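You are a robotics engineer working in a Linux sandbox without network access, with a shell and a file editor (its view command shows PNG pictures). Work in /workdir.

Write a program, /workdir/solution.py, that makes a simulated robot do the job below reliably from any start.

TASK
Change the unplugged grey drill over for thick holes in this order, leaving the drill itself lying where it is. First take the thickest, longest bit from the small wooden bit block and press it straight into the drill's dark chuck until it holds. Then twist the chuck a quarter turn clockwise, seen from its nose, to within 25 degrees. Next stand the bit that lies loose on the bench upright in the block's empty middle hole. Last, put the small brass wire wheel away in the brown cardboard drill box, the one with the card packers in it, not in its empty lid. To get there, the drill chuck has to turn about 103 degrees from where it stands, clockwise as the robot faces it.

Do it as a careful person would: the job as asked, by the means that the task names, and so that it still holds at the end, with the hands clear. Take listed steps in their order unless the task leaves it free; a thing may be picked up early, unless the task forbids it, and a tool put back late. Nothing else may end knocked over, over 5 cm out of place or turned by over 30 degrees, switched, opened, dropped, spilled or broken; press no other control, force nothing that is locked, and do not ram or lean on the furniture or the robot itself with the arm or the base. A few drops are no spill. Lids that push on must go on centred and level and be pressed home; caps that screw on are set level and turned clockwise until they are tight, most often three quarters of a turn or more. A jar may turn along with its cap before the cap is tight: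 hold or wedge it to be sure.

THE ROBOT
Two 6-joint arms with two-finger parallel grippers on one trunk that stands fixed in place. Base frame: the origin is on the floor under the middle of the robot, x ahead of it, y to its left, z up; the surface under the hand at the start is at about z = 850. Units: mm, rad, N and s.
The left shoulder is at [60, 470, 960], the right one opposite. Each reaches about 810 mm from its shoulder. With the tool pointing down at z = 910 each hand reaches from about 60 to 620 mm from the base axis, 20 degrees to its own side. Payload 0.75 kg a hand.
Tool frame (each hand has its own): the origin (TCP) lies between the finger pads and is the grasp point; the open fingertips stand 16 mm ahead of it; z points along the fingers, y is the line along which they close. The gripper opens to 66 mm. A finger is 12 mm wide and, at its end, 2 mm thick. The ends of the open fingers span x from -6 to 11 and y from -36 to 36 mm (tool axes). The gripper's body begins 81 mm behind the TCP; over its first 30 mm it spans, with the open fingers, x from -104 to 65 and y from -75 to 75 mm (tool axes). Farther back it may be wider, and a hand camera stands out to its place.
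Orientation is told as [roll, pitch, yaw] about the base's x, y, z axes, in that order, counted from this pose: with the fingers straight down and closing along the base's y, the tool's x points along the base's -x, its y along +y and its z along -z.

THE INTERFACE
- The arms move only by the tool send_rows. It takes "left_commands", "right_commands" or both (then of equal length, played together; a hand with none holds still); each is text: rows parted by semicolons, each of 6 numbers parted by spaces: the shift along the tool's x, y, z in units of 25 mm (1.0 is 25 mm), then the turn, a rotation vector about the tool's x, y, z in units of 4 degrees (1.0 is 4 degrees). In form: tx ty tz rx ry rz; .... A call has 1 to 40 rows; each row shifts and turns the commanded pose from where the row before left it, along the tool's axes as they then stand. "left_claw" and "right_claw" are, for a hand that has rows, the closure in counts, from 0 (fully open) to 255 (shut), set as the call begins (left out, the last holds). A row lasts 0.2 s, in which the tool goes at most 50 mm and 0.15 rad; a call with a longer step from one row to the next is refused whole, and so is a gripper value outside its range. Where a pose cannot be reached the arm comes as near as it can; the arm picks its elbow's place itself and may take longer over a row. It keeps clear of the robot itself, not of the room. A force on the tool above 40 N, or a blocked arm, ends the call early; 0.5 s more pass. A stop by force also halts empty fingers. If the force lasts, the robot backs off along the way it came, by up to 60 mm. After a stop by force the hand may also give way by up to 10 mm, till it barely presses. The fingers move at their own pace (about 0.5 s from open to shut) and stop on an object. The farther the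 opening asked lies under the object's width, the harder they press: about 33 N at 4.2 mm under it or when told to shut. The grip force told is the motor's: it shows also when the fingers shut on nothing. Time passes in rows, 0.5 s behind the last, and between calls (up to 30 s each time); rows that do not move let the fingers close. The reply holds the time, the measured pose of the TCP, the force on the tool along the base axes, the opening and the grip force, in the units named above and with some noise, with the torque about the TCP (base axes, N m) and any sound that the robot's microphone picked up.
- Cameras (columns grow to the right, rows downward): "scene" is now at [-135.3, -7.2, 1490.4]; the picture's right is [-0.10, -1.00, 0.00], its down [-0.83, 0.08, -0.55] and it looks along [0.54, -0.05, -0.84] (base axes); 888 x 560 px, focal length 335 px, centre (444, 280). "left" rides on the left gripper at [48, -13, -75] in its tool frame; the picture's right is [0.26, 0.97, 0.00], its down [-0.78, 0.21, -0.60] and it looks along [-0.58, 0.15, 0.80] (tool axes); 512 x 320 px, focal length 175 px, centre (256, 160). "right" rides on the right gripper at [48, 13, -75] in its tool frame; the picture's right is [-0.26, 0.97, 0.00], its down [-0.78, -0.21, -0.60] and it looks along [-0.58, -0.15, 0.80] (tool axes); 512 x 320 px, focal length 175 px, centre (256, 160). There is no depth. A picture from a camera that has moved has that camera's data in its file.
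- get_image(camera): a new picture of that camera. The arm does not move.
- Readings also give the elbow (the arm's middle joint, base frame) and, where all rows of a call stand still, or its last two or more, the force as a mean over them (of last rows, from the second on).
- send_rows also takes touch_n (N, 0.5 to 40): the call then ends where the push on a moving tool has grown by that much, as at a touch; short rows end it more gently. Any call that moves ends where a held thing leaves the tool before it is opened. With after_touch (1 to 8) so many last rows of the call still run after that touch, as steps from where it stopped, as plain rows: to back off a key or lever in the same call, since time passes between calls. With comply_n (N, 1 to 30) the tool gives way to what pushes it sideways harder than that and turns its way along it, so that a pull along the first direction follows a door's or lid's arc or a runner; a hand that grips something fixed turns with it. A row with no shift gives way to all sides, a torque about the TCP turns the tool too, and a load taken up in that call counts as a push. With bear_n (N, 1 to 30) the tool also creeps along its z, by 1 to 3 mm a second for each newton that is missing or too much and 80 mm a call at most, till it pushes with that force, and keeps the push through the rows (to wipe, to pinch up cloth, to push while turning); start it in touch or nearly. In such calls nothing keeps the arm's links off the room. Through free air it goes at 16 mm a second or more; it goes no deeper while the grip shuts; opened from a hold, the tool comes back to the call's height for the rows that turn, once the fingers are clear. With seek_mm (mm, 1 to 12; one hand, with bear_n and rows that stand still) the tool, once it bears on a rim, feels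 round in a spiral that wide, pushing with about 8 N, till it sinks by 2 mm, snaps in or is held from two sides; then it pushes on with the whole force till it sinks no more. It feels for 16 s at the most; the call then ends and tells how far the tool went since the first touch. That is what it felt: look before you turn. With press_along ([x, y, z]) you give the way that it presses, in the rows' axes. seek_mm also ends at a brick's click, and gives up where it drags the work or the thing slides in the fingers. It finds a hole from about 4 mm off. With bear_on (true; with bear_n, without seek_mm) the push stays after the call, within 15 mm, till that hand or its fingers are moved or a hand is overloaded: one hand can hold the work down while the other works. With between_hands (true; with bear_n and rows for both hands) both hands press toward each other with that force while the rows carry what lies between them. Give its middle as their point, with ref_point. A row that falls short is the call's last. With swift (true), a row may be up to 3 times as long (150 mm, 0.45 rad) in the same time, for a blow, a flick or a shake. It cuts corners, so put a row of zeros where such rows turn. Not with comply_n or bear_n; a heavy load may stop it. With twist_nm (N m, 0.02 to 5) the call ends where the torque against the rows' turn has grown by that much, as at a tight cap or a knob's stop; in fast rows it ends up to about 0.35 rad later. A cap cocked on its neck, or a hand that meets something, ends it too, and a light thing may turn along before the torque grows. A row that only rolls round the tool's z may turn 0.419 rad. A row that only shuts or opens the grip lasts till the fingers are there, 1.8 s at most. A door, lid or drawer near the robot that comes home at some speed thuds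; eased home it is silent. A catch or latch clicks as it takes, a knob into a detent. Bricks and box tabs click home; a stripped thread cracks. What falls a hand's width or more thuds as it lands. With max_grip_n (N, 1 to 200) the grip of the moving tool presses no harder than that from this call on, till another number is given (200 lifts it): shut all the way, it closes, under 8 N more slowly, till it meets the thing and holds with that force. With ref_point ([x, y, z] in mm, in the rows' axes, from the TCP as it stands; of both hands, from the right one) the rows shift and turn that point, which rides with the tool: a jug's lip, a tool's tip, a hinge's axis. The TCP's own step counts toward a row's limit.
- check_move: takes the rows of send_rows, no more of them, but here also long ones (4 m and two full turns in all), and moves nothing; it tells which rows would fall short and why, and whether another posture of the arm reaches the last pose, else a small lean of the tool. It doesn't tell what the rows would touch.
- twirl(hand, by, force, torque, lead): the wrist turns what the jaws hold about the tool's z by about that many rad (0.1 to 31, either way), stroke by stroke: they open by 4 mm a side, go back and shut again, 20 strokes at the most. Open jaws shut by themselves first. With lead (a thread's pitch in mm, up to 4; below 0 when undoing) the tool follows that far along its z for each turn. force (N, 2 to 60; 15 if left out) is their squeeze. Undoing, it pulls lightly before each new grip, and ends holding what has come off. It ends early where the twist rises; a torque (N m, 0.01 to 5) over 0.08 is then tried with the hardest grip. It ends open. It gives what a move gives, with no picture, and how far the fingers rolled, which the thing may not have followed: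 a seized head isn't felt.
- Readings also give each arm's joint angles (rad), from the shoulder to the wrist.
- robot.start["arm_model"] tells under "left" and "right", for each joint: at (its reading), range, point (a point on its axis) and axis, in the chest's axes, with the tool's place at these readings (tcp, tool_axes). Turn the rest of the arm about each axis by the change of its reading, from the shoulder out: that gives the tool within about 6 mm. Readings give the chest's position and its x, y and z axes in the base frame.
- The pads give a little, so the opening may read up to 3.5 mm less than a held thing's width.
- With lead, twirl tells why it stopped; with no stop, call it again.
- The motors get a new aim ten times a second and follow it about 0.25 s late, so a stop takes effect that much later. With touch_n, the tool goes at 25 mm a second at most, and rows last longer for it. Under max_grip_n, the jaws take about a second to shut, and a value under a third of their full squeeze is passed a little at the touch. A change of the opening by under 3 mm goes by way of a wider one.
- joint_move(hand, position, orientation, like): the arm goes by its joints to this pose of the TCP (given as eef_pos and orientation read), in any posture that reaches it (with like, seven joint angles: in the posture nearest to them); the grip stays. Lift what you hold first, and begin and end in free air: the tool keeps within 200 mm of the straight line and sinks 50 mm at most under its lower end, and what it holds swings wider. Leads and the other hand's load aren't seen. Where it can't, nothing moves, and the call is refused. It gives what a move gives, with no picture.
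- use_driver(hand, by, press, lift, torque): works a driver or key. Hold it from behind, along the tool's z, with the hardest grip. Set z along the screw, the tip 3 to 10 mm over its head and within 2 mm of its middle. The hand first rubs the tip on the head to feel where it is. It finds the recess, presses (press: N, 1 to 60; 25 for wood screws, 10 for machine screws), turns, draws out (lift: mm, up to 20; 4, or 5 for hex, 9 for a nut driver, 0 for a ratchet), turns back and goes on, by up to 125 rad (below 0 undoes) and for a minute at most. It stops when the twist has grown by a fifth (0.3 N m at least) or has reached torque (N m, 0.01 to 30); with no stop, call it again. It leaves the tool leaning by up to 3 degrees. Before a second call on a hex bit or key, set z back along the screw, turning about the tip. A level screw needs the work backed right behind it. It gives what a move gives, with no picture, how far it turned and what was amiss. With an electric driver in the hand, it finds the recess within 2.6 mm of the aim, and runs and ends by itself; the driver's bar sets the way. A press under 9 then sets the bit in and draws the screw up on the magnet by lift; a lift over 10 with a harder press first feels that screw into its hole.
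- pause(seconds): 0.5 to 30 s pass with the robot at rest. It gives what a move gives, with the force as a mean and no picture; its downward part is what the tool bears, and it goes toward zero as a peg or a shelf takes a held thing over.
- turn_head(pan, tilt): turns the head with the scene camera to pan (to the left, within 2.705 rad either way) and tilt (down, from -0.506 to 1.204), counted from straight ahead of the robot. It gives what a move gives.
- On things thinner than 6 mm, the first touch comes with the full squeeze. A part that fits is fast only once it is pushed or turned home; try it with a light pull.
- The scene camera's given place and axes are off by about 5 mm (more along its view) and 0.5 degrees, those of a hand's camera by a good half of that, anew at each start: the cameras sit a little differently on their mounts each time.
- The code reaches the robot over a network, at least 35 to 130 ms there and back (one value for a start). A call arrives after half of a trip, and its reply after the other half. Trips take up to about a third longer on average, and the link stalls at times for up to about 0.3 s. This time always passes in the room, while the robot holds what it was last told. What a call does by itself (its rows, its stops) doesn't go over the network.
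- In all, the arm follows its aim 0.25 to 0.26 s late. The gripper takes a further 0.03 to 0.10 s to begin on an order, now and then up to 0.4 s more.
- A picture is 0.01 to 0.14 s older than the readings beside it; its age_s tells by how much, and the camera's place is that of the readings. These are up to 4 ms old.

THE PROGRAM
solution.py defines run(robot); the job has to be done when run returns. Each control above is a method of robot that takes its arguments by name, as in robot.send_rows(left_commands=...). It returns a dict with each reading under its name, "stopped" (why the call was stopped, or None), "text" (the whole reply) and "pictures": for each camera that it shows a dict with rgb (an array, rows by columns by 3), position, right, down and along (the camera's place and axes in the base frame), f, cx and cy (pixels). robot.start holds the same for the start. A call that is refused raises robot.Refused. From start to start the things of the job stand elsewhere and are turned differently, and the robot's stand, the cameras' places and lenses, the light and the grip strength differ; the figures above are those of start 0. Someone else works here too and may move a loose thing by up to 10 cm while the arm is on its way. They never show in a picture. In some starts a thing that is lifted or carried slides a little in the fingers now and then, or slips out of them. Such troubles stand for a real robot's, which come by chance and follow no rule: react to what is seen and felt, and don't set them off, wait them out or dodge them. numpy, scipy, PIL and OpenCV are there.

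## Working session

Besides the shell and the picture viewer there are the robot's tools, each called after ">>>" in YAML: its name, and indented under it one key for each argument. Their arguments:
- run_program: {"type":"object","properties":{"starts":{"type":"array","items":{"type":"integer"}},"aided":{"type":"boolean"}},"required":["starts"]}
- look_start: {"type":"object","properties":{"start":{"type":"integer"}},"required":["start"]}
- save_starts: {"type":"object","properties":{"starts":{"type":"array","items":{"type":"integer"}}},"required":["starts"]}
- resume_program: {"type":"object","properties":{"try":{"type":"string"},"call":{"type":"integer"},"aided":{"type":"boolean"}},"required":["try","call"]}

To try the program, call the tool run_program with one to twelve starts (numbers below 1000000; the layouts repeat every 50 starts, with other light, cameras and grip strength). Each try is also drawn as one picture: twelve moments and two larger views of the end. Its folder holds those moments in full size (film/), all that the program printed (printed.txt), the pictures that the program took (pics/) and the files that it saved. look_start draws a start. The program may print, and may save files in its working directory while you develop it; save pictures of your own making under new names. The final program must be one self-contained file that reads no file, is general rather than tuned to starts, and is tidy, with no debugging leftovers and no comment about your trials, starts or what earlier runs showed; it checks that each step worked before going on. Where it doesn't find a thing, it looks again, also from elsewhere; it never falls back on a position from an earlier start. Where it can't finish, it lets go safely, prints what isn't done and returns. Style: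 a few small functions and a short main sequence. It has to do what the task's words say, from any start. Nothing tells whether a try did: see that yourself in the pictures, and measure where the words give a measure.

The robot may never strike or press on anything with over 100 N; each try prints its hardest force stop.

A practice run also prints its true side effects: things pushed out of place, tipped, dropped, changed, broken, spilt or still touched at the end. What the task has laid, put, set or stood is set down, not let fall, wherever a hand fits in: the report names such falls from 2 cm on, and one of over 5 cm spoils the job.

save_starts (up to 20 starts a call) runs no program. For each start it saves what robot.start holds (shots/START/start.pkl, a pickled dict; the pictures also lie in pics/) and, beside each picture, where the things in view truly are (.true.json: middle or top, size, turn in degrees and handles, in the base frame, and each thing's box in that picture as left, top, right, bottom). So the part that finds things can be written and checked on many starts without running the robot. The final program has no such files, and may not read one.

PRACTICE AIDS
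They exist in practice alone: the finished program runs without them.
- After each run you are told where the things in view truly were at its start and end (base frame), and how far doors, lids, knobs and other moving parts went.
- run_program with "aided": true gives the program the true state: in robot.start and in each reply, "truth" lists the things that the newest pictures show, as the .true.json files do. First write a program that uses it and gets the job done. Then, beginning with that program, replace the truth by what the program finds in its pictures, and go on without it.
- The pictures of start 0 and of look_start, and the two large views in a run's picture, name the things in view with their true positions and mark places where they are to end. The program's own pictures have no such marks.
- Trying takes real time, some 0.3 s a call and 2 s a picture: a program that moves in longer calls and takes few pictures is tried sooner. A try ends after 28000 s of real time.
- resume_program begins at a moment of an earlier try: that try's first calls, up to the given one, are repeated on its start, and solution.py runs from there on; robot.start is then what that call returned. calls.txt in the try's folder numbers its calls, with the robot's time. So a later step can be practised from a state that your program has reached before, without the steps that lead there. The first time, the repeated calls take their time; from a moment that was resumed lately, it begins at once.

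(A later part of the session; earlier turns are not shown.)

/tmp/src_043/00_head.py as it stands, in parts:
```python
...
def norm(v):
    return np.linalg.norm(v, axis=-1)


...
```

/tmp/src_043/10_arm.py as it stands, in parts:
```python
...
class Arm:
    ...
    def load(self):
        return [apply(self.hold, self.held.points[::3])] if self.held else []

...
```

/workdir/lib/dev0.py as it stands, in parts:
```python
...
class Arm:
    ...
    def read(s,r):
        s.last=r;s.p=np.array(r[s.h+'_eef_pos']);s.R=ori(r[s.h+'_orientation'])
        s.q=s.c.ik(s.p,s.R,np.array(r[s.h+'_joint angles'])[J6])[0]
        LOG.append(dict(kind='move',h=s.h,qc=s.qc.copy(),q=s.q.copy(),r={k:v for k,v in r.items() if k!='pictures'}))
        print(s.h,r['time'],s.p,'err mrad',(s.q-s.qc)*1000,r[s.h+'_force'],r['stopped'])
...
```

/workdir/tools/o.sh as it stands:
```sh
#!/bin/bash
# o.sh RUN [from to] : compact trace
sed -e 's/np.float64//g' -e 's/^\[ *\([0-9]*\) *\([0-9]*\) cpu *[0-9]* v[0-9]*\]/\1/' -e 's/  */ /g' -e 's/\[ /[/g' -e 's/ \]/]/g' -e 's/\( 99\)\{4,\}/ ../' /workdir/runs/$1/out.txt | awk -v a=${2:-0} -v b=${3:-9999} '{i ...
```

```bash
cd /workdir && tools/o.sh 043_start245 108 280 | grep -E "press|SIGHT|Trying|refused|heard|IS_FAST|settle" | cut -c1-125; tools/o.sh 043_start245 345 385 | cut -c1-140
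```

```text
108 SIGHT -20.0 drill [355 -66 874] 92.0 96 electric [485 -79 892] -21.0 9 trig -0.0
111 SIGHT -7.2 drill [355 -66 874] 92.0 96 electric [485 -79 892] -21.0 9 trig -0.0
114 settle right 3 [0.3 0.3 0.3] drill [447 -285 865] -1.0 0
115 press right [0. -0. 0.] at [351.8 -62.5 872.7] gap [1.3 0. 0.5] F [-5.3, -11.9, 3.2] thick [300 -44 875] 67.0 88
116 press right [0. -0. 0.] at [354.6 -63.4 875.] gap [-0.4 0.4 -0.1] F [-1.7, 2.1, -8.2] thick [303 -45 877] 66.0 86
117 press right [0. -0. 0.] at [355.9 -63.7 875.2] gap [1.2 -0.4 1.] F [-1.4, 6.9, -4.9] thick [304 -45 877] 66.0 86
119 SIGHT 2.9 drill [356 -65 874] 93.0 96 electric [486 -77 892] -21.0 9 trig -0.0
120 press right [1. -0. 0.] at [357.1 -63.6 877.3] gap [0.4 -0.1 -3.] F [0.1, 2.1, 4.2] thick [305 -46 878] 66.0 85
122 SIGHT 2.8 drill [358 -64 874] 96.0 96 electric [488 -75 892] -20.0 9 trig -0.0
123 press right [1. -0. 0.] at [359.6 -63.9 874.5] gap [-0.4 0.8 -0.6] F [-0.7, -3.3, 4.5] thick [307 -47 875] 70.0 89
125 SIGHT 3.2 drill [360 -65 874] 105.0 96 electric [490 -69 892] -18.0 9 trig -0.0
126 press right [1. -0. 0.] at [359.8 -63.4 874.1] gap [2.1 -0.3 -0.1] F [-1.0, 3.3, 3.5] thick [306 -48 871] 75.0 92
128 SIGHT -1.1 drill [364 -66 874] 109.0 96 electric [494 -60 892] -13.0 9 trig 1.1
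135 IS_FAST False [-2.32 -1.33 -10.12]
Trying to press the thick bit into the chuck: the thick bit does not go home in the chuck
153 SIGHT -24.8 drill [364 -65 874] 107.0 97 electric [494 -59 891] -13.0 8 trig 1.8
156 SIGHT -6.5 drill [364 -65 874] 107.0 97 electric [494 -59 891] -13.0 8 trig 1.8
162 settle right 6 [0.4 -0.3 0.1] drill [447 -285 865] -1.0 0
163 press right [0. -0. 0.] at [362.4 -63.2 872.7] gap [-1.5 0.4 -0.4] F [-2.9, -8.1, 1.4] thick [308 -51 876] 74.0 87
164 press right [0. -0. 0.] at [364.5 -64.1 873.] gap [0.4 0.3 1.3] F [-2.7, -0.9, -8.1] thick [311 -52 876] 74.0 87
166 SIGHT -1.7 drill [370 -64 874] 117.0 96 electric [499 -49 892] -9.0 10 trig 2.2
 [call 167 heard: click]
170 SIGHT -9.4 drill [373 -59 875] 115.0 96 electric [502 -42 892] -8.0 9 trig -0.0
174 settle right 4 [0.4 -0.1 0.2] drill [447 -285 865] -1.0 0
175 press right [0. -0. 0.] at [368.1 -57. 872.7] gap [1.6 -0.3 0.3] F [-5.5, -9.2, 3.7] thick [313 -49 874] 79.0 88
176 press right [0. -0. 0.] at [368.4 -56.4 872.9] gap [2.1 -1.1 1.7] F [-2.7, 0.8, -8.4] thick [314 -49 874] 80.0 88
177 press right [0. -0. 0.] at [371.8 -59.3 876.2] gap [-1.2 0.9 -0.6] F [3.8, 14.3, -6.0] thick [317 -52 877] 79.0 88
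 [refused joint_move: it found no way there; nothing moved]
178 press right [0. -0. 0.] at [374.3 -60. 875.6] gap [0.3 1.9 0.4] F [-5.0, -12.8, 3.3] thick [320 -52 877] 79.0 88
180 SIGHT 5.1 drill [376 -46 874] 95.0 96 electric [506 -40 891] -13.0 8 trig -0.0
 [refused joint_move: it found no way there; nothing moved]
181 press right [1. -0. 0.] at [380.4 -53. 871.8] gap [-0.8 7.8 2.4] F [-4.0, -18.6, 2.3] thick [327 -40 871] 75.0 90
183 SIGHT 11.0 drill [377 -37 874] 108.0 96 electric [507 -37 889] -15.0 7 trig -0.0
 [refused joint_move: it found no way there; nothing moved]
184 press right [1. -0. 0.] at [384.1 -44.2 871.] gap [1.7 5.4 3.7] F [-6.9, -18.1, 2.2] thick [331 -31 869] 76.0 92
186 SIGHT 12.8 drill [379 -28 875] 135.0 96 electric [509 -29 890] -16.0 7 trig -0.0
 [refused joint_move: it found no way there; nothing moved]
187 press right [1. -0. 0.] at [387.1 -33.1 871.] gap [2.6 3.1 4.2] F [-7.8, -17.8, 1.8] thick [334 -19 868] 76.0 93
189 SIGHT 12.3 drill [382 -17 875] -169.0 96 electric [512 -18 890] -16.0 8 trig -0.0
 [refused joint_move: it found no way there; nothing moved]
190 press right [2. -1. 0.] at [389.9 -22.1 871.4] gap [2.8 3.3 4.] F [-10.1, -17.4, 2.6] thick [336 -10 868] 78.0 93
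192 SIGHT 12.7 drill [385 -6 875] -149.0 96 electric [515 -8 891] -16.0 8 trig -0.0
 [refused joint_move: it found no way there; nothing moved]
193 press right [3. -1. 0.] at [394. -12. 871.5] gap [1.6 4.5 4.2] F [-10.3, -20.1, 1.8] thick [341 1 868] 77.0 93
195 SIGHT 14.6 drill [389 4 875] -141.0 96 electric [519 4 890] -16.0 8 trig -0.0
 [refused joint_move: it found no way there; nothing moved]
196 press right [3. -1. 0.] at [399.1 -0.9 871.7] gap [1. 5.1 5.6] F [-10.7, -21.8, 1.9] thick [346 14 869] 76.0 94
205 IS_FAST False [-7.38 19.69 1.7]
Trying to press the thick bit into the chuck: the drill is no longer where it was
221 settle left 2 [-0.1 0.7 0.6] 
243 SIGHT -18.2 drill [374 -68 876] -135.0 94 electric [505 -68 890] -16.0 8 trig -0.0
246 SIGHT -7.4 drill [374 -68 876] -135.0 94 electric [505 -68 890] -16.0 8 trig -0.0
247 settle right 1 [-0.3 0.2 0.3] drill [447 -285 865] -1.0 0
248 press right [0. -0. 0.] at [372.3 -65.8 875.8] gap [-0.2 0.6 -0.2] F [2.5, 12.4, -4.4] thick [319 -51 880] 70.0 86
249 press right [0. -0. 0.] at [373.6 -66.2 876.1] gap [1.4 0.2 1.2] F [1.5, 11.7, -6.2] thick [320 -52 880] 70.0 85
250 press right [0. -0. 0.] at [376.2 -66. 877.5] gap [-0. -0.3 0.9] F [1.6, 8.4, -7.6] thick [323 -52 882] 70.0 85
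252 SIGHT 2.4 drill [377 -67 878] -120.0 93 electric [508 -60 891] -12.0 10 trig -0.0
253 press right [1. -0. 0.] at [377.7 -66.4 876.4] gap [0.2 0.6 1.5] F [3.7, 15.4, -3.3] thick [324 -55 878] 76.0 88
255 SIGHT 3.1 drill [378 -67 877] -118.0 94 electric [508 -51 890] -8.0 9 trig 2.1
 [call 256 heard: click]
256 press right [1. -0. 0.] at [378.9 -66.2 874.8] gap [0.5 -0. 1.9] F [1.4, 13.0, -3.1] thick [324 -59 874] 82.0 91
258 SIGHT 2.5 drill [380 -66 875] -116.0 95 electric [506 -30 890] 0.0 8 trig 7.0
259 press right [1. -0. 0.] at [380.6 -65.1 873.7] gap [0.5 0.4 1.7] F [1.3, 13.9, -2.7] thick [325 -62 870] 89.0 94
261 SIGHT 2.1 drill [383 -65 874] 172.0 96 electric [501 -7 884] 10.0 9 trig -0.0
262 press right [2. -0. 0.] at [381.8 -64.1 874.1] gap [0.8 2.3 0.4] F [-3.0, 12.3, -6.1] thick [326 -63 871] 90.0 94
264 SIGHT 2.9 drill [383 -64 875] 173.0 96 electric [501 -8 884] 10.0 8 trig -0.0
265 press right [3. 0. 0.] at [382.6 -63.9 874.4] gap [1.1 1.6 0.4] F [-3.4, 13.1, -5.3] thick [327 -65 871] 92.0 93
267 SIGHT 3.7 drill [383 -64 875] 174.0 96 electric [501 -8 884] 10.0 8 trig -0.0
268 press right [3. 0. 0.] at [384.1 -63.8 874.9] gap [0.5 1. 0.] F [-2.3, 12.7, -6.0] thick [329 -68 871] 96.0 94
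270 SIGHT 4.8 drill [383 -64 875] 174.0 96 electric [501 -8 884] 10.0 8 trig -0.0
271 press right [3. 0. 0.] at [386.4 -63.7 874.9] gap [-0.6 1.6 0.6] F [0.6, 14.3, -7.5] thick [331 -70 870] 99.0 95
273 SIGHT 7.5 drill [383 -64 875] 179.0 96 electric [501 -8 884] 10.0 8 trig -0.0
274 press right [3. 1. 0.] at [389.4 -64.2 876.1] gap [-1. 1. -0.8] F [3.2, 15.1, -8.3] thick [335 -74 871] 104.0 95
276 SIGHT 10.4 drill [383 -65 875] -179.0 96 electric [501 -8 884] 10.0 8 trig -0.0
 [call 277 heard: snap]
277 press right [3. 1. 0.] at [391.1 -64.2 875.2] gap [0.2 0.7 0.4] F [-3.9, 7.8, -8.3] thick [337 -74 870] 104.0 96
279 SIGHT 11.4 drill [383 -66 875] -179.0 96 electric [501 -8 884] 10.0 8 trig -0.0
351 fit#122 loose bit [366.7 -279.6 853.] d [0.2 -0.2 -0.5] c 0.55 [0.53 0.54] err [3.7 0.3 0.]
351 choose take right clear [0 0 25 25 53 28 98 88] q [1.02 0.02 2.33 -1.03 0.7 -1.27]
356 fit#123 loose bit [366.6 -279.6 852.9] d [-0.1 -0. -0.1] c 0.55 [0.54 0.54 0.53] err [3.6 0.2 0.2]
363 settle right 6 [-0.5 -0.7 -1.6] 
 [call 364 send_rows stopped: stopped in row 1 (right hand): the force on the tool passed its limit at 40 N (the readings are from after the
Trying to stand the loose bit in the block's middle hole: the right arm was stopped (stopped in row 1 (right hand): the force on the tool pa
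366 let go right drill [367 -71 877] -107.2 electric [478 -79 883] -22.0 7 twisted 93.9
372 fit#124 loose bit [366.9 -276.6 853.1] d [0.2 -2.9 0.3] c 0.58 [0.55 0.58] err [3. 0.5 0.4]
372 choose take right clear [0 0 26 26 54 27 98 89] q [1.01 0.01 2.34 -1.03 0.67 -1.31]
376 fit#125 loose bit [366.9 -276.6 853.2] d [0.1 -0.1 -0.] c 0.61 [0.55 0.59 0.62] err [2.9 0.6 0.8]
383 settle right 6 [-0.6 0.1 -0.9] 
384 grip right 4.4
385 choose insert_loose_bit right clear [44 43 57 72 55 60 99 99 19] q [1.31 0.34 2. -1.35 0.58 -0.48]
```

```bash
cd /workdir && tools/o.sh 043_start185 205 330 | grep -v "^[0-9]* fit#[0-9]* drill " | cut -c1-125; python3 - <<'EOF'
import pickle,glob,numpy as np
F=[]
for d in glob.glob('runs/04[13]*'):
    D=pickle.load(open(d+'/log.pkl','rb'))
    F+=[(round(float(np.linalg.norm(r[k['hand']+'_force']))),d[-3:],i+1) for i,(n,k,r) in enumerate(D['log']) if n=='joint_move']
print(np.percentile([f[0] for f in F],[50,75,90,95,99]),sorted(F)[-40:])
EOF
```

```text
205 let go right drill [388 29 884] -84.3 electric [494 63 877] 0.0 11 twisted 94.0
211 fit#50 loose bit [526.4 -438.1 852.5] d [-0.1 -0.1 0.5] c 0.32 [0.53 -0.02] err [2. -3.2 15.5]
211 fit#51 loose bit [525.8 -438.1 852.9] d [-0. -0. 0.] c 0.52 [0.55 0.45] err [1.4 0.9 -0.1]
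211 fit#52 loose bit [526.1 -438.3 852.9] d [-0. -0.1 0.2] c 0.52 [0.55 0.46] err [1.6 0.8 -0.1]
217 fit#53 loose bit [525.6 -438.3 852.9] d [-0. 0.3 -0.3] c 0.53 [0.51 0.52] err [1.3 1. -0.2]
217 choose take right clear [0 0 37 17 78 29 99 99] q [0.28 0.47 1.58 -0.35 0.98 -1.89]
221 fit#54 loose bit [525.6 -438.1 852.8] d [-0. -0.2 -0.1] c 0.52 [0.51 0.51 0.5] err [1.2 1. -0.2]
228 settle right 6 [-0.6 -0.4 -1.5] 
229 grip right 4.4
230 choose insert_loose_bit right clear [99 ..] q [0.96 0.23 1.69 0.01 0.63 -2.09]
240 fit#55 loose bit [43.2 -0. 29.4] d [-0.9 -0. 0.5] c 0.63 [0.39 0.73 0.68] err [0.3 0.8 1.]
240 fit#56 loose bit [43.2 0.1 29.4] d [-0. 0.1 -0.] c 0.63 [0.4 0.73 0.67] err [0.3 0.7 1.]
247 fit#57 bit block [392.3 -222.4 881.2] d [-0.3 0.5 0.7] c 0.52 [0.44 0.59] err [0.3 -0.3 1.2]
247 choose insert_loose_bit right clear [18 18 30 23 27 99 30 74 2] q [1.2 0.74 1.49 -1.02 1.67 2.3] 5.5 1.57
253 settle right 2 [-0.2 0.1 0.9] drill [392 -222 865] -179.0 0
255 fit#58 loose bit [44.9 -0.1 30.4] d [-0.3 -0.2 1.9] c 0.39 [0.39] err [0.8 0. -1.3]
Trying to stand the loose bit in the block's middle hole: the loose bit has slid in the fingers
257 choose insert_loose_bit right clear [99 ..] q [0.96 0.22 1.7 -0. 0.62 -2.09]
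267 fit#59 loose bit [43.3 0.3 29.5] d [-0. 0.2 0.2] c 0.66 [0.45 0.77 0.67] err [0.2 0.6 1.2]
267 fit#60 loose bit [43.3 0.3 29.4] d [0.1 0. 0.] c 0.66 [0.45 0.74 0.71] err [0.2 0.7 1.3]
274 fit#61 bit block [391.7 -221.7 881.2] d [0.6 -0.8 -0.] c 0.53 [0.52 0.52] err [-0.2 0.4 1.2]
274 choose insert_loose_bit right clear [18 19 31 23 27 99 29 74 2] q [1.2 0.74 1.48 -1.01 1.68 2.28] 5.5 1.57
279 settle right 1 [0.5 0.2 -0.3] drill [392 -222 865] -179.0 0
281 fit#62 loose bit [45.2 0.3 30.1] d [0. -0.1 2.] c 0.38 [0.38] err [0.4 0.8 -1.6]
Trying to stand the loose bit in the block's middle hole: the loose bit has slid in the fingers
283 choose insert_loose_bit right clear [99 ..] q [0.96 0.22 1.71 -0. 0.61 -2.11]
293 fit#63 loose bit [42.8 0.3 29.3] d [-0.1 -0. -0.6] c 0.55 [0.45 0.71 0.35] err [0.1 0.4 0.1]
293 fit#64 loose bit [42.7 0.3 29.4] d [-0.1 -0. 0.] c 0.55 [0.44 0.72 0.35] err [0.1 0.4 -0.]
300 fit#65 bit block [392.3 -222.2 880.7] d [-0.6 0.5 -0.5] c 0.51 [0.4 0.62] err [0.4 -0.1 0.7]
300 choose insert_loose_bit right clear [18 18 30 23 28 99 30 74 2] q [1.2 0.73 1.49 -1.01 1.67 2.3] 5.5 1.57
305 settle right 1 [0.3 0.9 0.8] drill [392 -222 865] -179.0 0
307 fit#66 loose bit [43.9 0.1 30.] d [-0.1 -0.1 1.3] c 0.46 [0.46] err [-0. 0.6 -0.5]
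307 fit#67 bit block [392.3 -222.4 879.8] d [-0. 0.2 -0.9] c 0.46 [0.46] err [0.4 -0.3 -0.2]
309 settle right 2 [-0.5 -0. 0.] drill [392 -222 865] -179.0 0
314 settle right 5 [0. 0.1 0.2] drill [392 -222 865] -179.0 0
316 settle right 2 [-0.1 0.2 0.1] drill [392 -222 865] -179.0 0
317 settle right 1 [0. 0.6 0.3] drill [391 -223 865] -178.0 0
319 settle right 2 [0.4 1.1 0.3] drill [389 -225 865] -178.0 0
319 settle right 0 [-0.6 0.1 -0.1] drill [389 -225 865] -178.0 0
321 settle right 2 [-0.5 0.1 -0.4] drill [389 -226 865] -178.0 0
322 settle right 0 [0.5 0.7 1.2] drill [388 -226 865] -178.0 0
323 settle right 0 [0.2 0.9 0.9] drill [388 -226 865] -178.0 0
325 let go right drill [388 29 884] -84.3 electric [494 63 877] 0.0 11 twisted 94.0
[10.   14.   17.   18.4  26.28] [(19, '164', 96), (19, '164', 224), (19, '173', 240), (20, '160', 89), (20, '160', 95), (20, '160', 177), (20, '161', 96), (20, '185', 114), (20, '193', 95), (20, '193', 211), (20, '193', 212), (20, '193', 214), (20, '211', 94), (20, '211', 275), (20, '245', 322), (21, '161', 608), (21, '164', 210), (21, '211', 97), (21, '211', 98), (21, '211', 168), (22, '164', 211), (22, '164', 212), (22, '193', 213), (23, '245', 65), (25, '156', 149), (25, '173', 204), (26, '193', 265), (26, '211', 145), (26, '211', 147), (26, '245', 334), (27, '164', 140), (27, '185', 133), (27, '208', 175), (28, '164', 153), (28, '193', 155), (28, '208', 174), (30, '173', 189), (32, '193', 154), (33, '173', 202), (34, '211', 135)]
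```

```bash
cd /workdir && cat > /tmp/tw.py <<'EOF'
import pickle,glob,numpy as np,re,sys
for d in sorted(sum((glob.glob('runs/%s*'%a) for a in sys.argv[1:]),[])):
    D=pickle.load(open(d+'/log.pkl','rb'));L=open(d+'/out.txt').read().split('\n');T={};C=[]
    for n,k,r in D['log']:
        for t in r.get('truth') or []:T[t['name']]=t
        C.append(T['drill chuck']['now'])
    for i,l in enumerate(L):
        if 'choose plan_stroke' in l:
            a=int(l[1:5]);s=[x for x in L[i:] if 'settle' in x][0];b=int(s[1:5]);g=[x for x in L[i:] if 'grip right' in x][0];c=int(g[1:5])
            ang=np.degrees(float(l.split()[-1]))
            F=max((D['log'][j][2].get('right_force',[0]*3) for j in range(a,c)),key=np.linalg.norm)
            print(d[-3:],re.sub(' +',' ',l[l.index('clear')+6:l.index(' q ')]),l[l.rindex('['):l.rindex(']')+1],s[s.index('right')+6:],np.round(F),'w',g.split()[-1],'| come %.0f shut %.0f turn %+.0f open %.0f leave %.0f'%(C[a]-C[b-1],C[b-1]-C[c-1],C[c-1]-C[c]-ang,C[c]-C[c+1],C[c+1]-C[c+2]))
EOF
python3 /tmp/tw.py 041 043 038
```

```text
t54 [ 6 0 10 4 18 28 29 99] [-10  30   1] 4 [ 0.5 -0.4  0.4]  [17. 28. -2.] w 33.0 | come 0 shut 0 turn +5 open 0 leave 0
t54 [ 6 0 10 4 18 28 29 99] [-10  30   1] 3 [-0.  -0.1 -0.6]  [17. 28. -1.] w 32.7 | come 0 shut 0 turn -0 open 0 leave 0
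t54 [ 6 0 10 4 18 28 29 99] [-10  30   1] 4 [-0.1 -0.8  1.3]  [17. 30. -2.] w 32.7 | come 0 shut 0 turn -3 open 0 leave 0
t57 [ 6 6 22 24 36 18 28 95] [ 5 30  1] 2 [-0.5 -0.2  0.2]  [ -4. -26.  -5.] w 32.8 | come 0 shut -1 turn -0 open 0 leave 0
t57 [ 5 6 22 24 36 18 28 95] [ 5 30  1] 2 [-0.7 -0.4  0.8]  [10. 28. -0.] w 32.7 | come 0 shut -0 turn -0 open 0 leave 0
t57 [ 5 6 22 24 35 18 29 95] [ 5 30  1] 1 [-0.2 -0.2 -0.1]  [ -8. -19.   1.] w 32.8 | come 0 shut -0 turn -1 open 0 leave 0
t57 [ 5 6 22 24 35 18 29 95] [ 5 30  1] 2 [-0.8 -0.2  0.5]  [ -9. -24.   1.] w 32.8 | come 0 shut -0 turn -1 open 0 leave 0
t66 [ 5 7 21 24 33 19 92 94] [ 0 30  1] 3 [-0.3 -0.5 -0.3]  [10. 30.  1.] w 32.4 | come 0 shut -2 turn -0 open 0 leave 0
t66 [ 7 5 24 21 36 32 41 97] [ 0 30 -1] 3 [-0.  -0.1  0.6]  [11. 28. -4.] w 32.7 | come 0 shut -0 turn -0 open 0 leave 0
t66 [ 7 5 24 21 35 32 40 96] [ 0 30 -1] 3 [-0.3 -0.2 -0.3]  [ -9. -32.  -3.] w 32.5 | come 0 shut -2 turn -1 open 0 leave 0
t81 [ 7 5 13 24 33 26 10 99] [-25  30   1] 1 [-0.5 -0.9 -0.5]  [11. 30. -2.] w 33.1 | come 0 shut 3 turn +4 open 0 leave 0
t81 [ 6 6 10 24 34 26 5 99] [-20  30   1] 1 [-0.3  0.3  1. ]  [ -7. -20.  -0.] w 32.8 | come 0 shut 0 turn +2 open 0 leave 0
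t81 [ 6 6 11 24 34 25 5 99] [-20  30   1] 2 [0.1 0.1 0.9]  [-11. -27.  -3.] w 32.7 | come 0 shut 0 turn -1 open 0 leave 0
t81 [ 6 6 7 24 34 25 7 99] [-15  30   1] 2 [-0.2 -0.2  1.1]  [11. 24.  0.] w 32.5 | come 0 shut 0 turn -0 open 0 leave 0
t98 [ 7 7 22 26 46 68 40 99] [-5 18  1] 1 [-0.4 -0.5  0.4]  [-14. -23.  -4.] w 32.7 | come 0 shut 2 turn +1 open 0 leave 0
t98 [ 7 7 22 26 46 68 41 99] [-5 18  1] 3 [ 0.1  0.5 -0.3]  [-15. -23.  -4.] w 32.8 | come 0 shut 0 turn +0 open 0 leave 0
t98 [ 7 7 22 26 46 68 41 99] [-5 18  1] 2 [ 0.4 -0.3 -0. ]  [17. 24.  0.] w 32.9 | come 0 shut -1 turn -1 open 0 leave 0
156 [ 7 7 17 26 29 49 99 99] [-10  18   1] 3 [ 0.5  0.3 -0.8]  [-12. -25.  -4.] w 32.9 | come 0 shut 0 turn -0 open 0 leave 0
156 [ 7 7 17 26 30 49 99 99] [-10  18   1] 2 [-0.1 -0.2  1.2]  [-13. -24.  -4.] w 32.8 | come 0 shut 0 turn -0 open -0 leave 0
156 [ 7 7 17 26 30 49 99 99] [-10  18   1] 0 [ 0.7 -0.3 -0.4]  [ 9. 12. -4.] w 32.5 | come 0 shut 0 turn +1 open 0 leave 0
160 [ 7 7 26 26 30 48 99 99] [-15  18   1] 2 [-0.   0.4  0.7]  [-9. -9. -2.] w 33.5 | come 0 shut 2 turn +0 open 0 leave 0
160 [ 7 7 26 26 30 48 99 99] [-15  18   1] 1 [-0.5  0.2 -0.1]  [-12. -23.  -3.] w 32.4 | come 0 shut 2 turn +2 open 0 leave 0
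160 [ 7 7 26 26 31 45 48 99] [-15  18   1] 3 [0.5 0.4 0.2]  [ -9. -20.  -1.] w 32.7 | come 0 shut 3 turn +0 open 0 leave 0
161 [ 7 6 20 24 25 39 23 49] [-5 18  1] 2 [-0.4 -0.3  0.2]  [-10. -17.  -3.] w 32.7 | come 0 shut -1 turn -1 open 0 leave 0
161 [ 7 6 21 25 25 39 24 49] [-5 18  1] 1 [-0.5 -0.6  0.4]  [ -9. -16.  -2.] w 32.8 | come 0 shut 1 turn +0 open 0 leave 0
161 [ 7 5 21 25 26 38 24 99] [-5 18  1] 0 [ 0.3  0.4 -0.4]  [-16. -27.  -6.] w 32.1 | come 0 shut 0 turn -2 open 0 leave 0
164 [ 7 7 21 17 32 88 95 99] [0 5 1] 0 [ 0.5  0.4 -0.4]  [-5. -7.  2.] w 32.7 | come 0 shut -0 turn +0 open 0 leave 0
164 [ 7 7 21 17 32 88 95 99] [0 5 1] 4 [0.5 0.7 2.3]  [15. 23. -0.] w 32.9 | come 0 shut 1 turn -0 open 0 leave 0
164 [ 7 6 26 22 48 48 99 99] [-10  18   1] 4 [ 0.5 -0.1  1.2]  [13. 24. -2.] w 32.6 | come 0 shut 0 turn +1 open 0 leave 0
193 [ 7 7 16 20 32 48 99 99] [ 0 18  1] 1 [-0.3  0.1  0.5]  [ 8. 16.  0.] w 32.5 | come 0 shut 0 turn -0 open 0 leave 0
193 [ 7 7 16 20 32 48 99 99] [ 0 18  1] 1 [0.6 0.5 0.3]  [-13. -29.  -6.] w 32.7 | come 0 shut 0 turn +1 open 0 leave 0
193 [ 7 6 16 20 32 48 99 99] [ 0 18  1] 4 [-0.1 -0.5 -0.7]  [-15. -29.  -2.] w 32.8 | come 0 shut -0 turn -1 open 0 leave 0
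195 [ 7 5 24 19 33 14 18 94] [ 0 30 -1] 2 [-0.4  0.4  0.2]  [ -6. -11.   3.] w 32.7 | come 0 shut -0 turn -0 open 0 leave 0
195 [ 6 6 24 24 41 26 20 99] [ 5 30 -1] 2 [-0.1 -1.  -0.3]  [ -6. -16.  -0.] w 33.0 | come 0 shut -1 turn +0 open 0 leave 0
195 [ 6 6 24 24 42 26 20 99] [ 5 30 -1] 2 [-0.1 -0.3  0.5]  [ -6. -15.  -1.] w 32.8 | come 0 shut 0 turn +0 open 0 leave 0
195 [ 6 6 24 24 42 26 20 99] [ 5 30 -1] 2 [ 0.3 -0.   0.8]  [ -7. -14.  -0.] w 33.1 | come 0 shut 0 turn +0 open 0 leave 0
173 [ 7 0 17 1 23 36 89 99] [5 5 1] 4 [-0.3 -0.9 -1.1]  [-19. -23.  -2.] w 32.5 | come 0 shut 0 turn +0 open 0 leave 0
173 [ 7 1 17 1 23 36 89 99] [5 5 1] 3 [0.8 0.5 0.2]  [21. 26.  0.] w 32.6 | come 0 shut -0 turn -1 open 0 leave 0
173 [ 7 1 16 1 23 37 89 99] [5 5 1] 3 [0.2 0.2 0.2]  [-19. -24.  -5.] w 32.4 | come 0 shut -1 turn -0 open 0 leave 0
185 [ 7 6 18 21 18 76 39 99] [10  5  1] 4 [1.1 1.2 1.4]  [16. 22. -1.] w 31.2 | come 0 shut -4 turn -7 open 0 leave 0
185 [ 7 6 18 21 18 76 39 99] [10  5  1] 1 [-0.5 -0.6  0.5]  [-11. -17.  -4.] w 32.8 | come 0 shut -0 turn -0 open 0 leave 0
185 [ 7 6 18 26 36 48 98 99] [ 0 18  1] 2 [-0.5 -0.3 -0.7]  [ -8. -15.  -2.] w 32.7 | come 0 shut 0 turn +1 open 0 leave 0
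189 [ 1 7 6 16 22 10 29 99] [-15  30  -1] 2 [-1.1 -0.1  0.3]  [-15. -13.  -4.] w 32.5 | come 0 shut 1 turn +0 open 0 leave 0
189 [ 1 7 6 15 22 11 28 99] [-15  30  -1] 0 [ 0.9 -0.7 -0.2]  [ -6. -15.  -1.] w 32.8 | come 0 shut 1 turn +7 open 0 leave 0
189 [ 1 7 6 14 22 11 27 99] [-15  30  -1] 3 [-0.2 -0.1  0.2]  [ 8. 20.  1.] w 32.6 | come 0 shut 0 turn +0 open 0 leave 0
208 [ 7 6 14 7 47 26 48 99] [-10  30   1] 1 [0.3 0.2 0.5]  [ 7. 19.  0.] w 32.8 | come 0 shut -3 turn -0 open 0 leave 0
208 [ 6 3 17 6 47 25 48 99] [-5 30  1] 2 [-0.  -0.1  0.4]  [ -8. -26.  -4.] w 32.8 | come 0 shut -0 turn -1 open 0 leave 0
208 [ 6 4 16 7 47 25 48 99] [-5 30  1] 4 [-0.6  0.3  0.2]  [-10. -26.  -1.] w 33.0 | come 0 shut 0 turn +0 open 0 leave 0
208 [ 6 5 15 7 47 24 48 99] [-5 30  1] 2 [-0.1  0.2  0. ]  [ -9. -27.  -4.] w 32.7 | come 0 shut 1 turn -0 open 0 leave 0
211 [ 7 6 10 14 26 37 23 49] [-5 18  1] 2 [-0.3  0.4 -0. ]  [18. 28.  0.] w 32.7 | come 0 shut 1 turn +0 open 0 leave 0
211 [ 7 7 14 16 30 43 40 99] [ 0 18  1] 4 [0.5 1.1 3.4]  [-14. -22.  -5.] w 32.7 | come 0 shut -0 turn -0 open 0 leave 0
211 [ 7 7 14 16 31 43 40 99] [ 0 18  1] 0 [1.  0.1 0.4]  [12. 14. -2.] w 32.7 | come 0 shut 0 turn -1 open 0 leave 0
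211 [ 7 7 15 15 30 44 38 99] [ 0 18  1] 2 [-0.2 -0.1  0.2]  [16. 25.  0.] w 33.0 | come 0 shut 0 turn +0 open 0 leave 0
245 [ 5 7 20 24 31 20 90 93] [-15  30   1] 1 [-0.8  0.1 -0.4]  [ -7. -19.   0.] w 32.6 | come 0 shut 0 turn +0 open 0 leave 0
245 [ 7 5 24 20 33 37 40 95] [-15  30  -1] 3 [-0.1  0.1 -0.6]  [11. 23. -3.] w 33.0 | come 0 shut 0 turn +0 open 0 leave 0
```

```bash
cd /workdir; ls; wc -l src/*; cat src/00_head.py src/10_arm.py
```

```text
__pycache__
exp
lib
pics
runs
shots
solution.py
src
start0
tools
view
  113 src/00_head.py
  201 src/10_arm.py
  197 src/20_view.py
  242 src/30_parts.py
  218 src/40_room.py
  386 src/50_job.py
  116 src/90_main.py
 1473 total
"""Change the drill over: thick bit into the chuck, twist the chuck, loose bit
into the block, wire wheel into the box.

The arms' readings are off by degrees, so the program first calibrates both arms
and all cameras against the grain of the bench. Everything is then measured by
fitting outlines of the known parts to the calibrated pictures.
"""
from copy import copy
from functools import cached_property, lru_cache
from itertools import product

import cv2
import numpy as np
from numpy.linalg import inv
from scipy import ndimage
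from scipy.optimize import least_squares
from scipy.spatial import cKDTree
from scipy.spatial.transform import Rotation

X, Y, Z = np.eye(3)
DEG = np.pi / 180
BENCH = 850.0
AREA_CORNER, AREA_SIZE = np.array([120.0, -640.0]), (720, 1280)


class Trouble(Exception):
    """A step did not go as planned."""


class OutOfReach(Trouble):
    """No pose will do."""


# ---------------------------------------------------------------- geometry

def norm(v):
    return np.linalg.norm(v, axis=-1)


def unit(v):
    return np.asarray(v) / norm(v)[..., None]


def turn(axis, angle=1.0):
    vectors = np.multiply.outer(angle, axis)
    return Rotation.from_rotvec(vectors.reshape(-1, 3)).as_matrix().reshape(vectors.shape + (3,))


def rotvec(matrix):
    return Rotation.from_matrix(matrix[..., :3, :3]).as_rotvec()


def heading(azimuth, elevation=0.0):
    return turn(Z, azimuth) @ turn(Y, -elevation) @ X


def pose(axes, origin):
    result = np.zeros(np.shape(axes)[:-2] + (4, 4))
    result[..., :3, :3], result[..., :3, 3], result[..., 3, 3] = axes, origin, 1
    return result


def apply(frame, points):
    return np.asarray(points) @ frame[:3, :3].T + frame[:3, 3]


def shifted(frame, shift):
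    return pose(frame[:3, :3], frame[:3, 3] + shift)


def ahead(frame, distance, spin=0.0):
    """The frame moved along its own z and spun about it."""
    return frame @ pose(turn(Z, spin), distance * Z)


def about(point, rotation):
    return pose(rotation, point - rotation @ point)


def axes_from(z, x):
    """Right-handed axes with this z and with x as near to the given one as can be."""
    y = unit(np.cross(z, x))
    return np.column_stack([np.cross(y, unit(z)), y, unit(z)])


def straight(start, end, step=20.0):
    """Poses along the straight way from start (left out) to end."""
    shift, spin = end[:3, 3] - start[:3, 3], rotvec(end @ inv(start))
    count = int(max(norm(shift), 300 * norm(spin)) / step) + 1
    share = np.arange(1, count + 1) / count
    return pose(turn(spin, share) @ start[:3, :3], start[:3, 3] + np.outer(share, shift))


def span(start, end, step):
    return np.linspace(start, end, int(np.max(np.abs(np.subtract(end, start))) / step) + 2)


def taper(near, far, step=15.0):
    """Points all through a tapered block, each end given as (z, x from, x to, y from, y to)."""
    return np.array([(x, y, z) for z, x0, x1, y0, y1 in span(near, far, step)
                     for x in span(x0, x1, step) for y in span(y0, y1, step)])


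def brick(xs, ys, zs, step=15.0):
    return taper((zs[0], *xs, *ys), (zs[1], *xs, *ys), step)


def lathe(*profile):
    """Points on a convex round piece, given by (z, radius) pairs."""
    levels = np.concatenate([span(a, b, 6) for a, b in zip(profile, profile[1:])])
    ring = heading(np.arange(24) * 15 * DEG)
    return np.concatenate([z * Z + radius * ring for z, radius in levels])


# -------------------------------------------------------------------- arms

APPROACH = 50


class Arm:
    """One arm. Poses are true ones; joint angles are those that the motors read."""

    FINGERS_DOWN = np.diag([-1.0, 1.0, -1.0])
    STIFFNESS = np.array([130, 90, 330, 60, 60, 20]) * 1000.0
    FINGER = [taper((15.5, -2.5, 8, 0, 2.5), (-30, -15, 20.5, 3, 23), 5),
              taper((-30, -15, 20.5, 3, 23), (-80, -28, 34, 6, 30), 12)]
    BODY = [brick((-32, 32), (-75, 75), (-125, -80)), brick((-112, -40), (-22, 22), (-155, -81)),
            brick((38, 65), (-28, 28), (-112, -80)), lathe((-125, 35), (-230, 38))[::5]]

    def __init__(self, robot, name, call):
        self.name, self.call = name, call
        model = robot.start["arm_model"][name]
        chest = np.round(robot.start["chest position"])
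        joints = np.array(model["point"])[[1, 3, 5]] + chest
        tool = pose(proper(np.transpose(model["tool_axes"])), model["tcp"] + chest)
        self.shoulder = joints[0]
        self.links = norm(np.diff([*joints, tool[:3, 3]], axis=0))
        self.mount = inv(tool) @ camera_pose(robot.start["pictures"][name])
        self.errors = np.zeros(18)  # of the base (6), the joints' zeros (6), the camera (6)
        self.q = self.read_joints(tool)
        self.aim, self.command = self.q, tool
        real = [0, 1, 3, 4, 5, 6]
        self.limits = np.array(model["range"])[real]
        self.limits[1:3] += (self.q - np.array(model["at"])[real])[1:3, None]
        self.limits[2, 0], self.limits[4] = 0.3, (0.3, 1.95)
        self.width, self.angles = robot.start[name + "_width"], model["at"]
        self.held = self.hold = None  # the part in the fingers, and its pose in the tool frame

    @property
    def tip(self):
        """The end of the held bit's shank, in the tool frame."""
        return self.hold[:3, 3]

    def read_chain(self, q):
        """Elbow, wrist and tool pose as the readings have them."""
        upper = turn(Z, q[..., 0]) @ turn(Y, q[..., 1])
        fore = upper @ turn(Y, q[..., 2])
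        hand = fore @ turn(Z, q[..., 3]) @ turn(Y, q[..., 4]) @ turn(Z, q[..., 5])
        elbow = self.shoulder + self.links[0] * upper[..., 2]
        wrist = elbow + self.links[1] * fore[..., 2]
        return elbow, wrist, pose(hand, wrist + self.links[2] * hand[..., 2])

    def read_joints(self, tool):
        upper, fore, hand = self.links
        w = tool[..., :3, 3] - hand * tool[..., :3, 2] - self.shoulder
        waist = np.arctan2(w[..., 1], w[..., 0])
        elbow = np.arccos(np.clip((norm(w) ** 2 - upper ** 2 - fore ** 2) / (2 * upper * fore), -1, 1))
        lean = (np.arctan2(norm(w[..., :2]), w[..., 2])
                - np.arctan2(fore * np.sin(elbow), upper + fore * np.cos(elbow)))
        m = turn(Y, -lean - elbow) @ turn(Z, -waist) @ tool[..., :3, :3]
        return np.stack([waist, lean, elbow, np.arctan2(m[..., 1, 2], m[..., 0, 2]),
                         np.arccos(np.clip(m[..., 2, 2], -1, 1)),
                         np.arctan2(m[..., 2, 1], -m[..., 2, 0])], axis=-1)

    def base(self):
        return shifted(about(self.shoulder, turn(self.errors[3:6])), self.errors[:3])

    def tool(self, q=None):
        return self.base() @ self.read_chain((self.q if q is None else q) + self.errors[6:12])[2]

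    def joints(self, tool):
        return self.read_joints(inv(self.base()) @ tool) - self.errors[6:12]

    def eye(self):
        """The camera's pose in the tool frame."""
        return self.mount @ pose(turn(self.errors[15:18]), self.errors[12:15])

    def hand(self, width):
        """The hand's convex pieces in the tool frame, fingers first."""
        return [(piece + width / 2 * Y) * (1, side, 1) for piece in self.FINGER for side in (1, -1)] + self.BODY

    def load(self):
        return [apply(self.hold, self.held.points[::3])] if self.held else []

    def pieces(self, q, width):
        """The convex pieces of hand and forearm in the room."""
        elbow, wrist = apply(self.base(), self.read_chain(q + self.errors[6:12])[:2])
        forearm = apply(pose(axes_from(elbow - wrist, Y), wrist), lathe((0, 40), (self.links[1], 40))[::5])
        return [apply(self.tool(q), piece) for piece in self.hand(width)] + [forearm]

    def slack(self, q):
        """How far the joints are from the ends of their useful range."""
        return np.minimum(q - self.limits[:, 0], self.limits[:, 1] - q).min(axis=-1)

    def levers(self, q, point=np.zeros(3)):
        """How a point of the tool moves with each joint, a row to a joint."""
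        tools = self.tool(q[..., None, :] + 1e-5 * np.eye(7, 6))
        places = tools[..., :3, :3] @ point + tools[..., :3, 3]
        return (places[..., :6, :] - places[..., 6:, :]) / 1e-5

    def lag(self, q, way):
        """How far the aim must lead joints that move this way (-1 to 1), for friction and weight."""
        reach = norm((self.read_chain(q)[1] - self.shoulder)[..., :2])
        lead = way * np.array([2.6, 0, 6, 3.3, 3.6, 3]) + self.levers(q)[..., 2] * [0, 0.004, 0.011, 0.03, 0.026, 0]
        lead[..., 1] += (way[..., 1] - 1) * (3.5 + 0.035 * reach)
        lead[..., 1:3] -= 1
        return lead / 1000

    def note(self, reply):
        axes = Rotation.from_euler("xyz", reply[self.name + "_orientation"]).as_matrix()
        self.q = self.read_joints(pose(axes @ self.FINGERS_DOWN, reply[self.name + "_eef_pos"]))
        self.width, self.angles = reply[self.name + "_width"], reply[self.name + "_joint angles"]

    def send(self, aims, **options):
        """Plays joint aims, one to a row. Rows count in 0.1 mm and mrad; the rest is carried over."""
        rows = []
        for self.aim in np.array(aims):
            for goal in straight(self.command, self.read_chain(self.aim)[2], 44):
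                step = inv(self.command) @ goal
                shift, spin = step[:3, 3].round(1), rotvec(step).round(3)
                self.command = self.command @ pose(turn(spin), shift)
                rows.append(" ".join(f"{v:.6f}" for v in [*shift / 25, *spin / (4 * DEG)]))
        for first in range(0, len(rows), 40):
            options[self.name + "_commands"] = ";".join(rows[first:first + 40])
            reply = self.call("send_rows", **options)
            if reply["stopped"]:
                self.aim, self.command = self.q, self.read_chain(self.q)[2]
                raise Trouble(f"the {self.name} arm was stopped ({reply['stopped']})")

    def nudge(self, aim):
        """Sets a nearby joint aim outright, which is steadier than a row."""
        tool = self.read_chain(aim)[2]
        angles = Rotation.from_matrix(tool[:3, :3] @ self.FINGERS_DOWN).as_euler("xyz")
        try:
            self.call("joint_move", hand=self.name, position=list(tool[:3, 3]), orientation=list(angles),
                      like=list(self.angles))
            self.aim, self.command = aim, tool
        except Trouble:
            self.send([aim])
        if self.held and self.width < 2:
            raise Trouble(f"the {self.held.name} has slipped out of the fingers")

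    def gap(self, goal, point):
        return apply(goal, point) - apply(self.tool(), point)

    def steer(self, goal, point):
        """The joint angles that bring a point of the tool to where a nearby goal has it, and each joint's way."""
        gap, levers = self.gap(goal, point), self.levers(self.q, point)
        change = self.joints(goal) - self.q
        change -= np.clip(change, -0.008, 0.008)
        change += (gap - change @ levers) @ np.linalg.pinv(levers)
        return self.q + change, np.clip(change / (np.abs(change).max() + 1e-9) * 4 * min(norm(gap), 1), -1, 1)

    def settle(self, goal, point, within, tries):
        """Nudges a point of the tool to the goal, learning by how much each joint falls short either way."""
        short = np.zeros((2, 6))
        for _ in range(tries):
            if norm(self.gap(goal, point)) > within:
                target, way = self.steer(goal, point)
                ways = np.clip([-way, way], 0, 1)
                self.nudge(target + self.lag(self.q, way) + (ways * short).sum(axis=0))
                short += 0.5 * ways * np.clip(target - self.q, -0.004, 0.004)

    def press(self, goal, point, force):
        """Steers for the goal while that point of the tool pushes with this force."""
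        target, way = self.steer(goal, point)
        self.nudge(target + self.lag(self.q, way) + self.levers(self.q, point) @ force / self.STIFFNESS)

    def relax(self):
        self.nudge(self.q + self.lag(self.q, np.zeros(6)))

    def follow(self, path):
        """Follows joint angles, leading each joint by its friction."""
        steps = np.diff([self.q, *path], axis=0)
        if np.abs(steps).max() > 1:
            raise Trouble(f"the {self.name} arm cannot go that way")
        aims = path + self.lag(path, np.clip(steps / 0.001, -1, 1))
        self.send([*aims, aims[-1]])

    def path(self, stops):
        """Joint angles from the present ones through these stops, a row's length apart."""
        fine = np.concatenate([np.linspace(a, b, 60) for a, b in zip([self.q, *stops], stops)])
        steps = inv(self.tool(fine[:-1])) @ self.tool(fine[1:])
        rows = np.cumsum([0, *np.maximum(norm(steps[:, :3, 3]) / 32, norm(rotvec(steps)) / 0.125)])
        marks = np.linspace(0, rows[-1], int(rows[-1]) + 2)[1:]
        return np.column_stack([np.interp(marks, rows, joint) for joint in fine.T])

    def move(self, goal, step=8.0):
        """Moves the tool, or what it holds, straight to where the goal has it."""
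        hold = self.hold if self.held else np.eye(4)
        self.follow(self.joints(straight(self.tool() @ hold, goal @ hold, step) @ inv(hold)))

    def grip(self, opening, force=200):
        """Sets the fingers, which lets go of what they held, and tells how wide they then stand."""
        self.held = None
        self.send([self.aim] * 3, max_grip_n=force, **{self.name + "_claw": round(255 * (1 - opening / 66))})
        return self.width

    def draw_out(self, distance):
        """Draws the held bit back along its length."""
        self.move(ahead(self.tool() @ self.hold, -distance) @ inv(self.hold), 3)

    def withdraw(self):
        self.move(ahead(self.tool(), -APPROACH))
```

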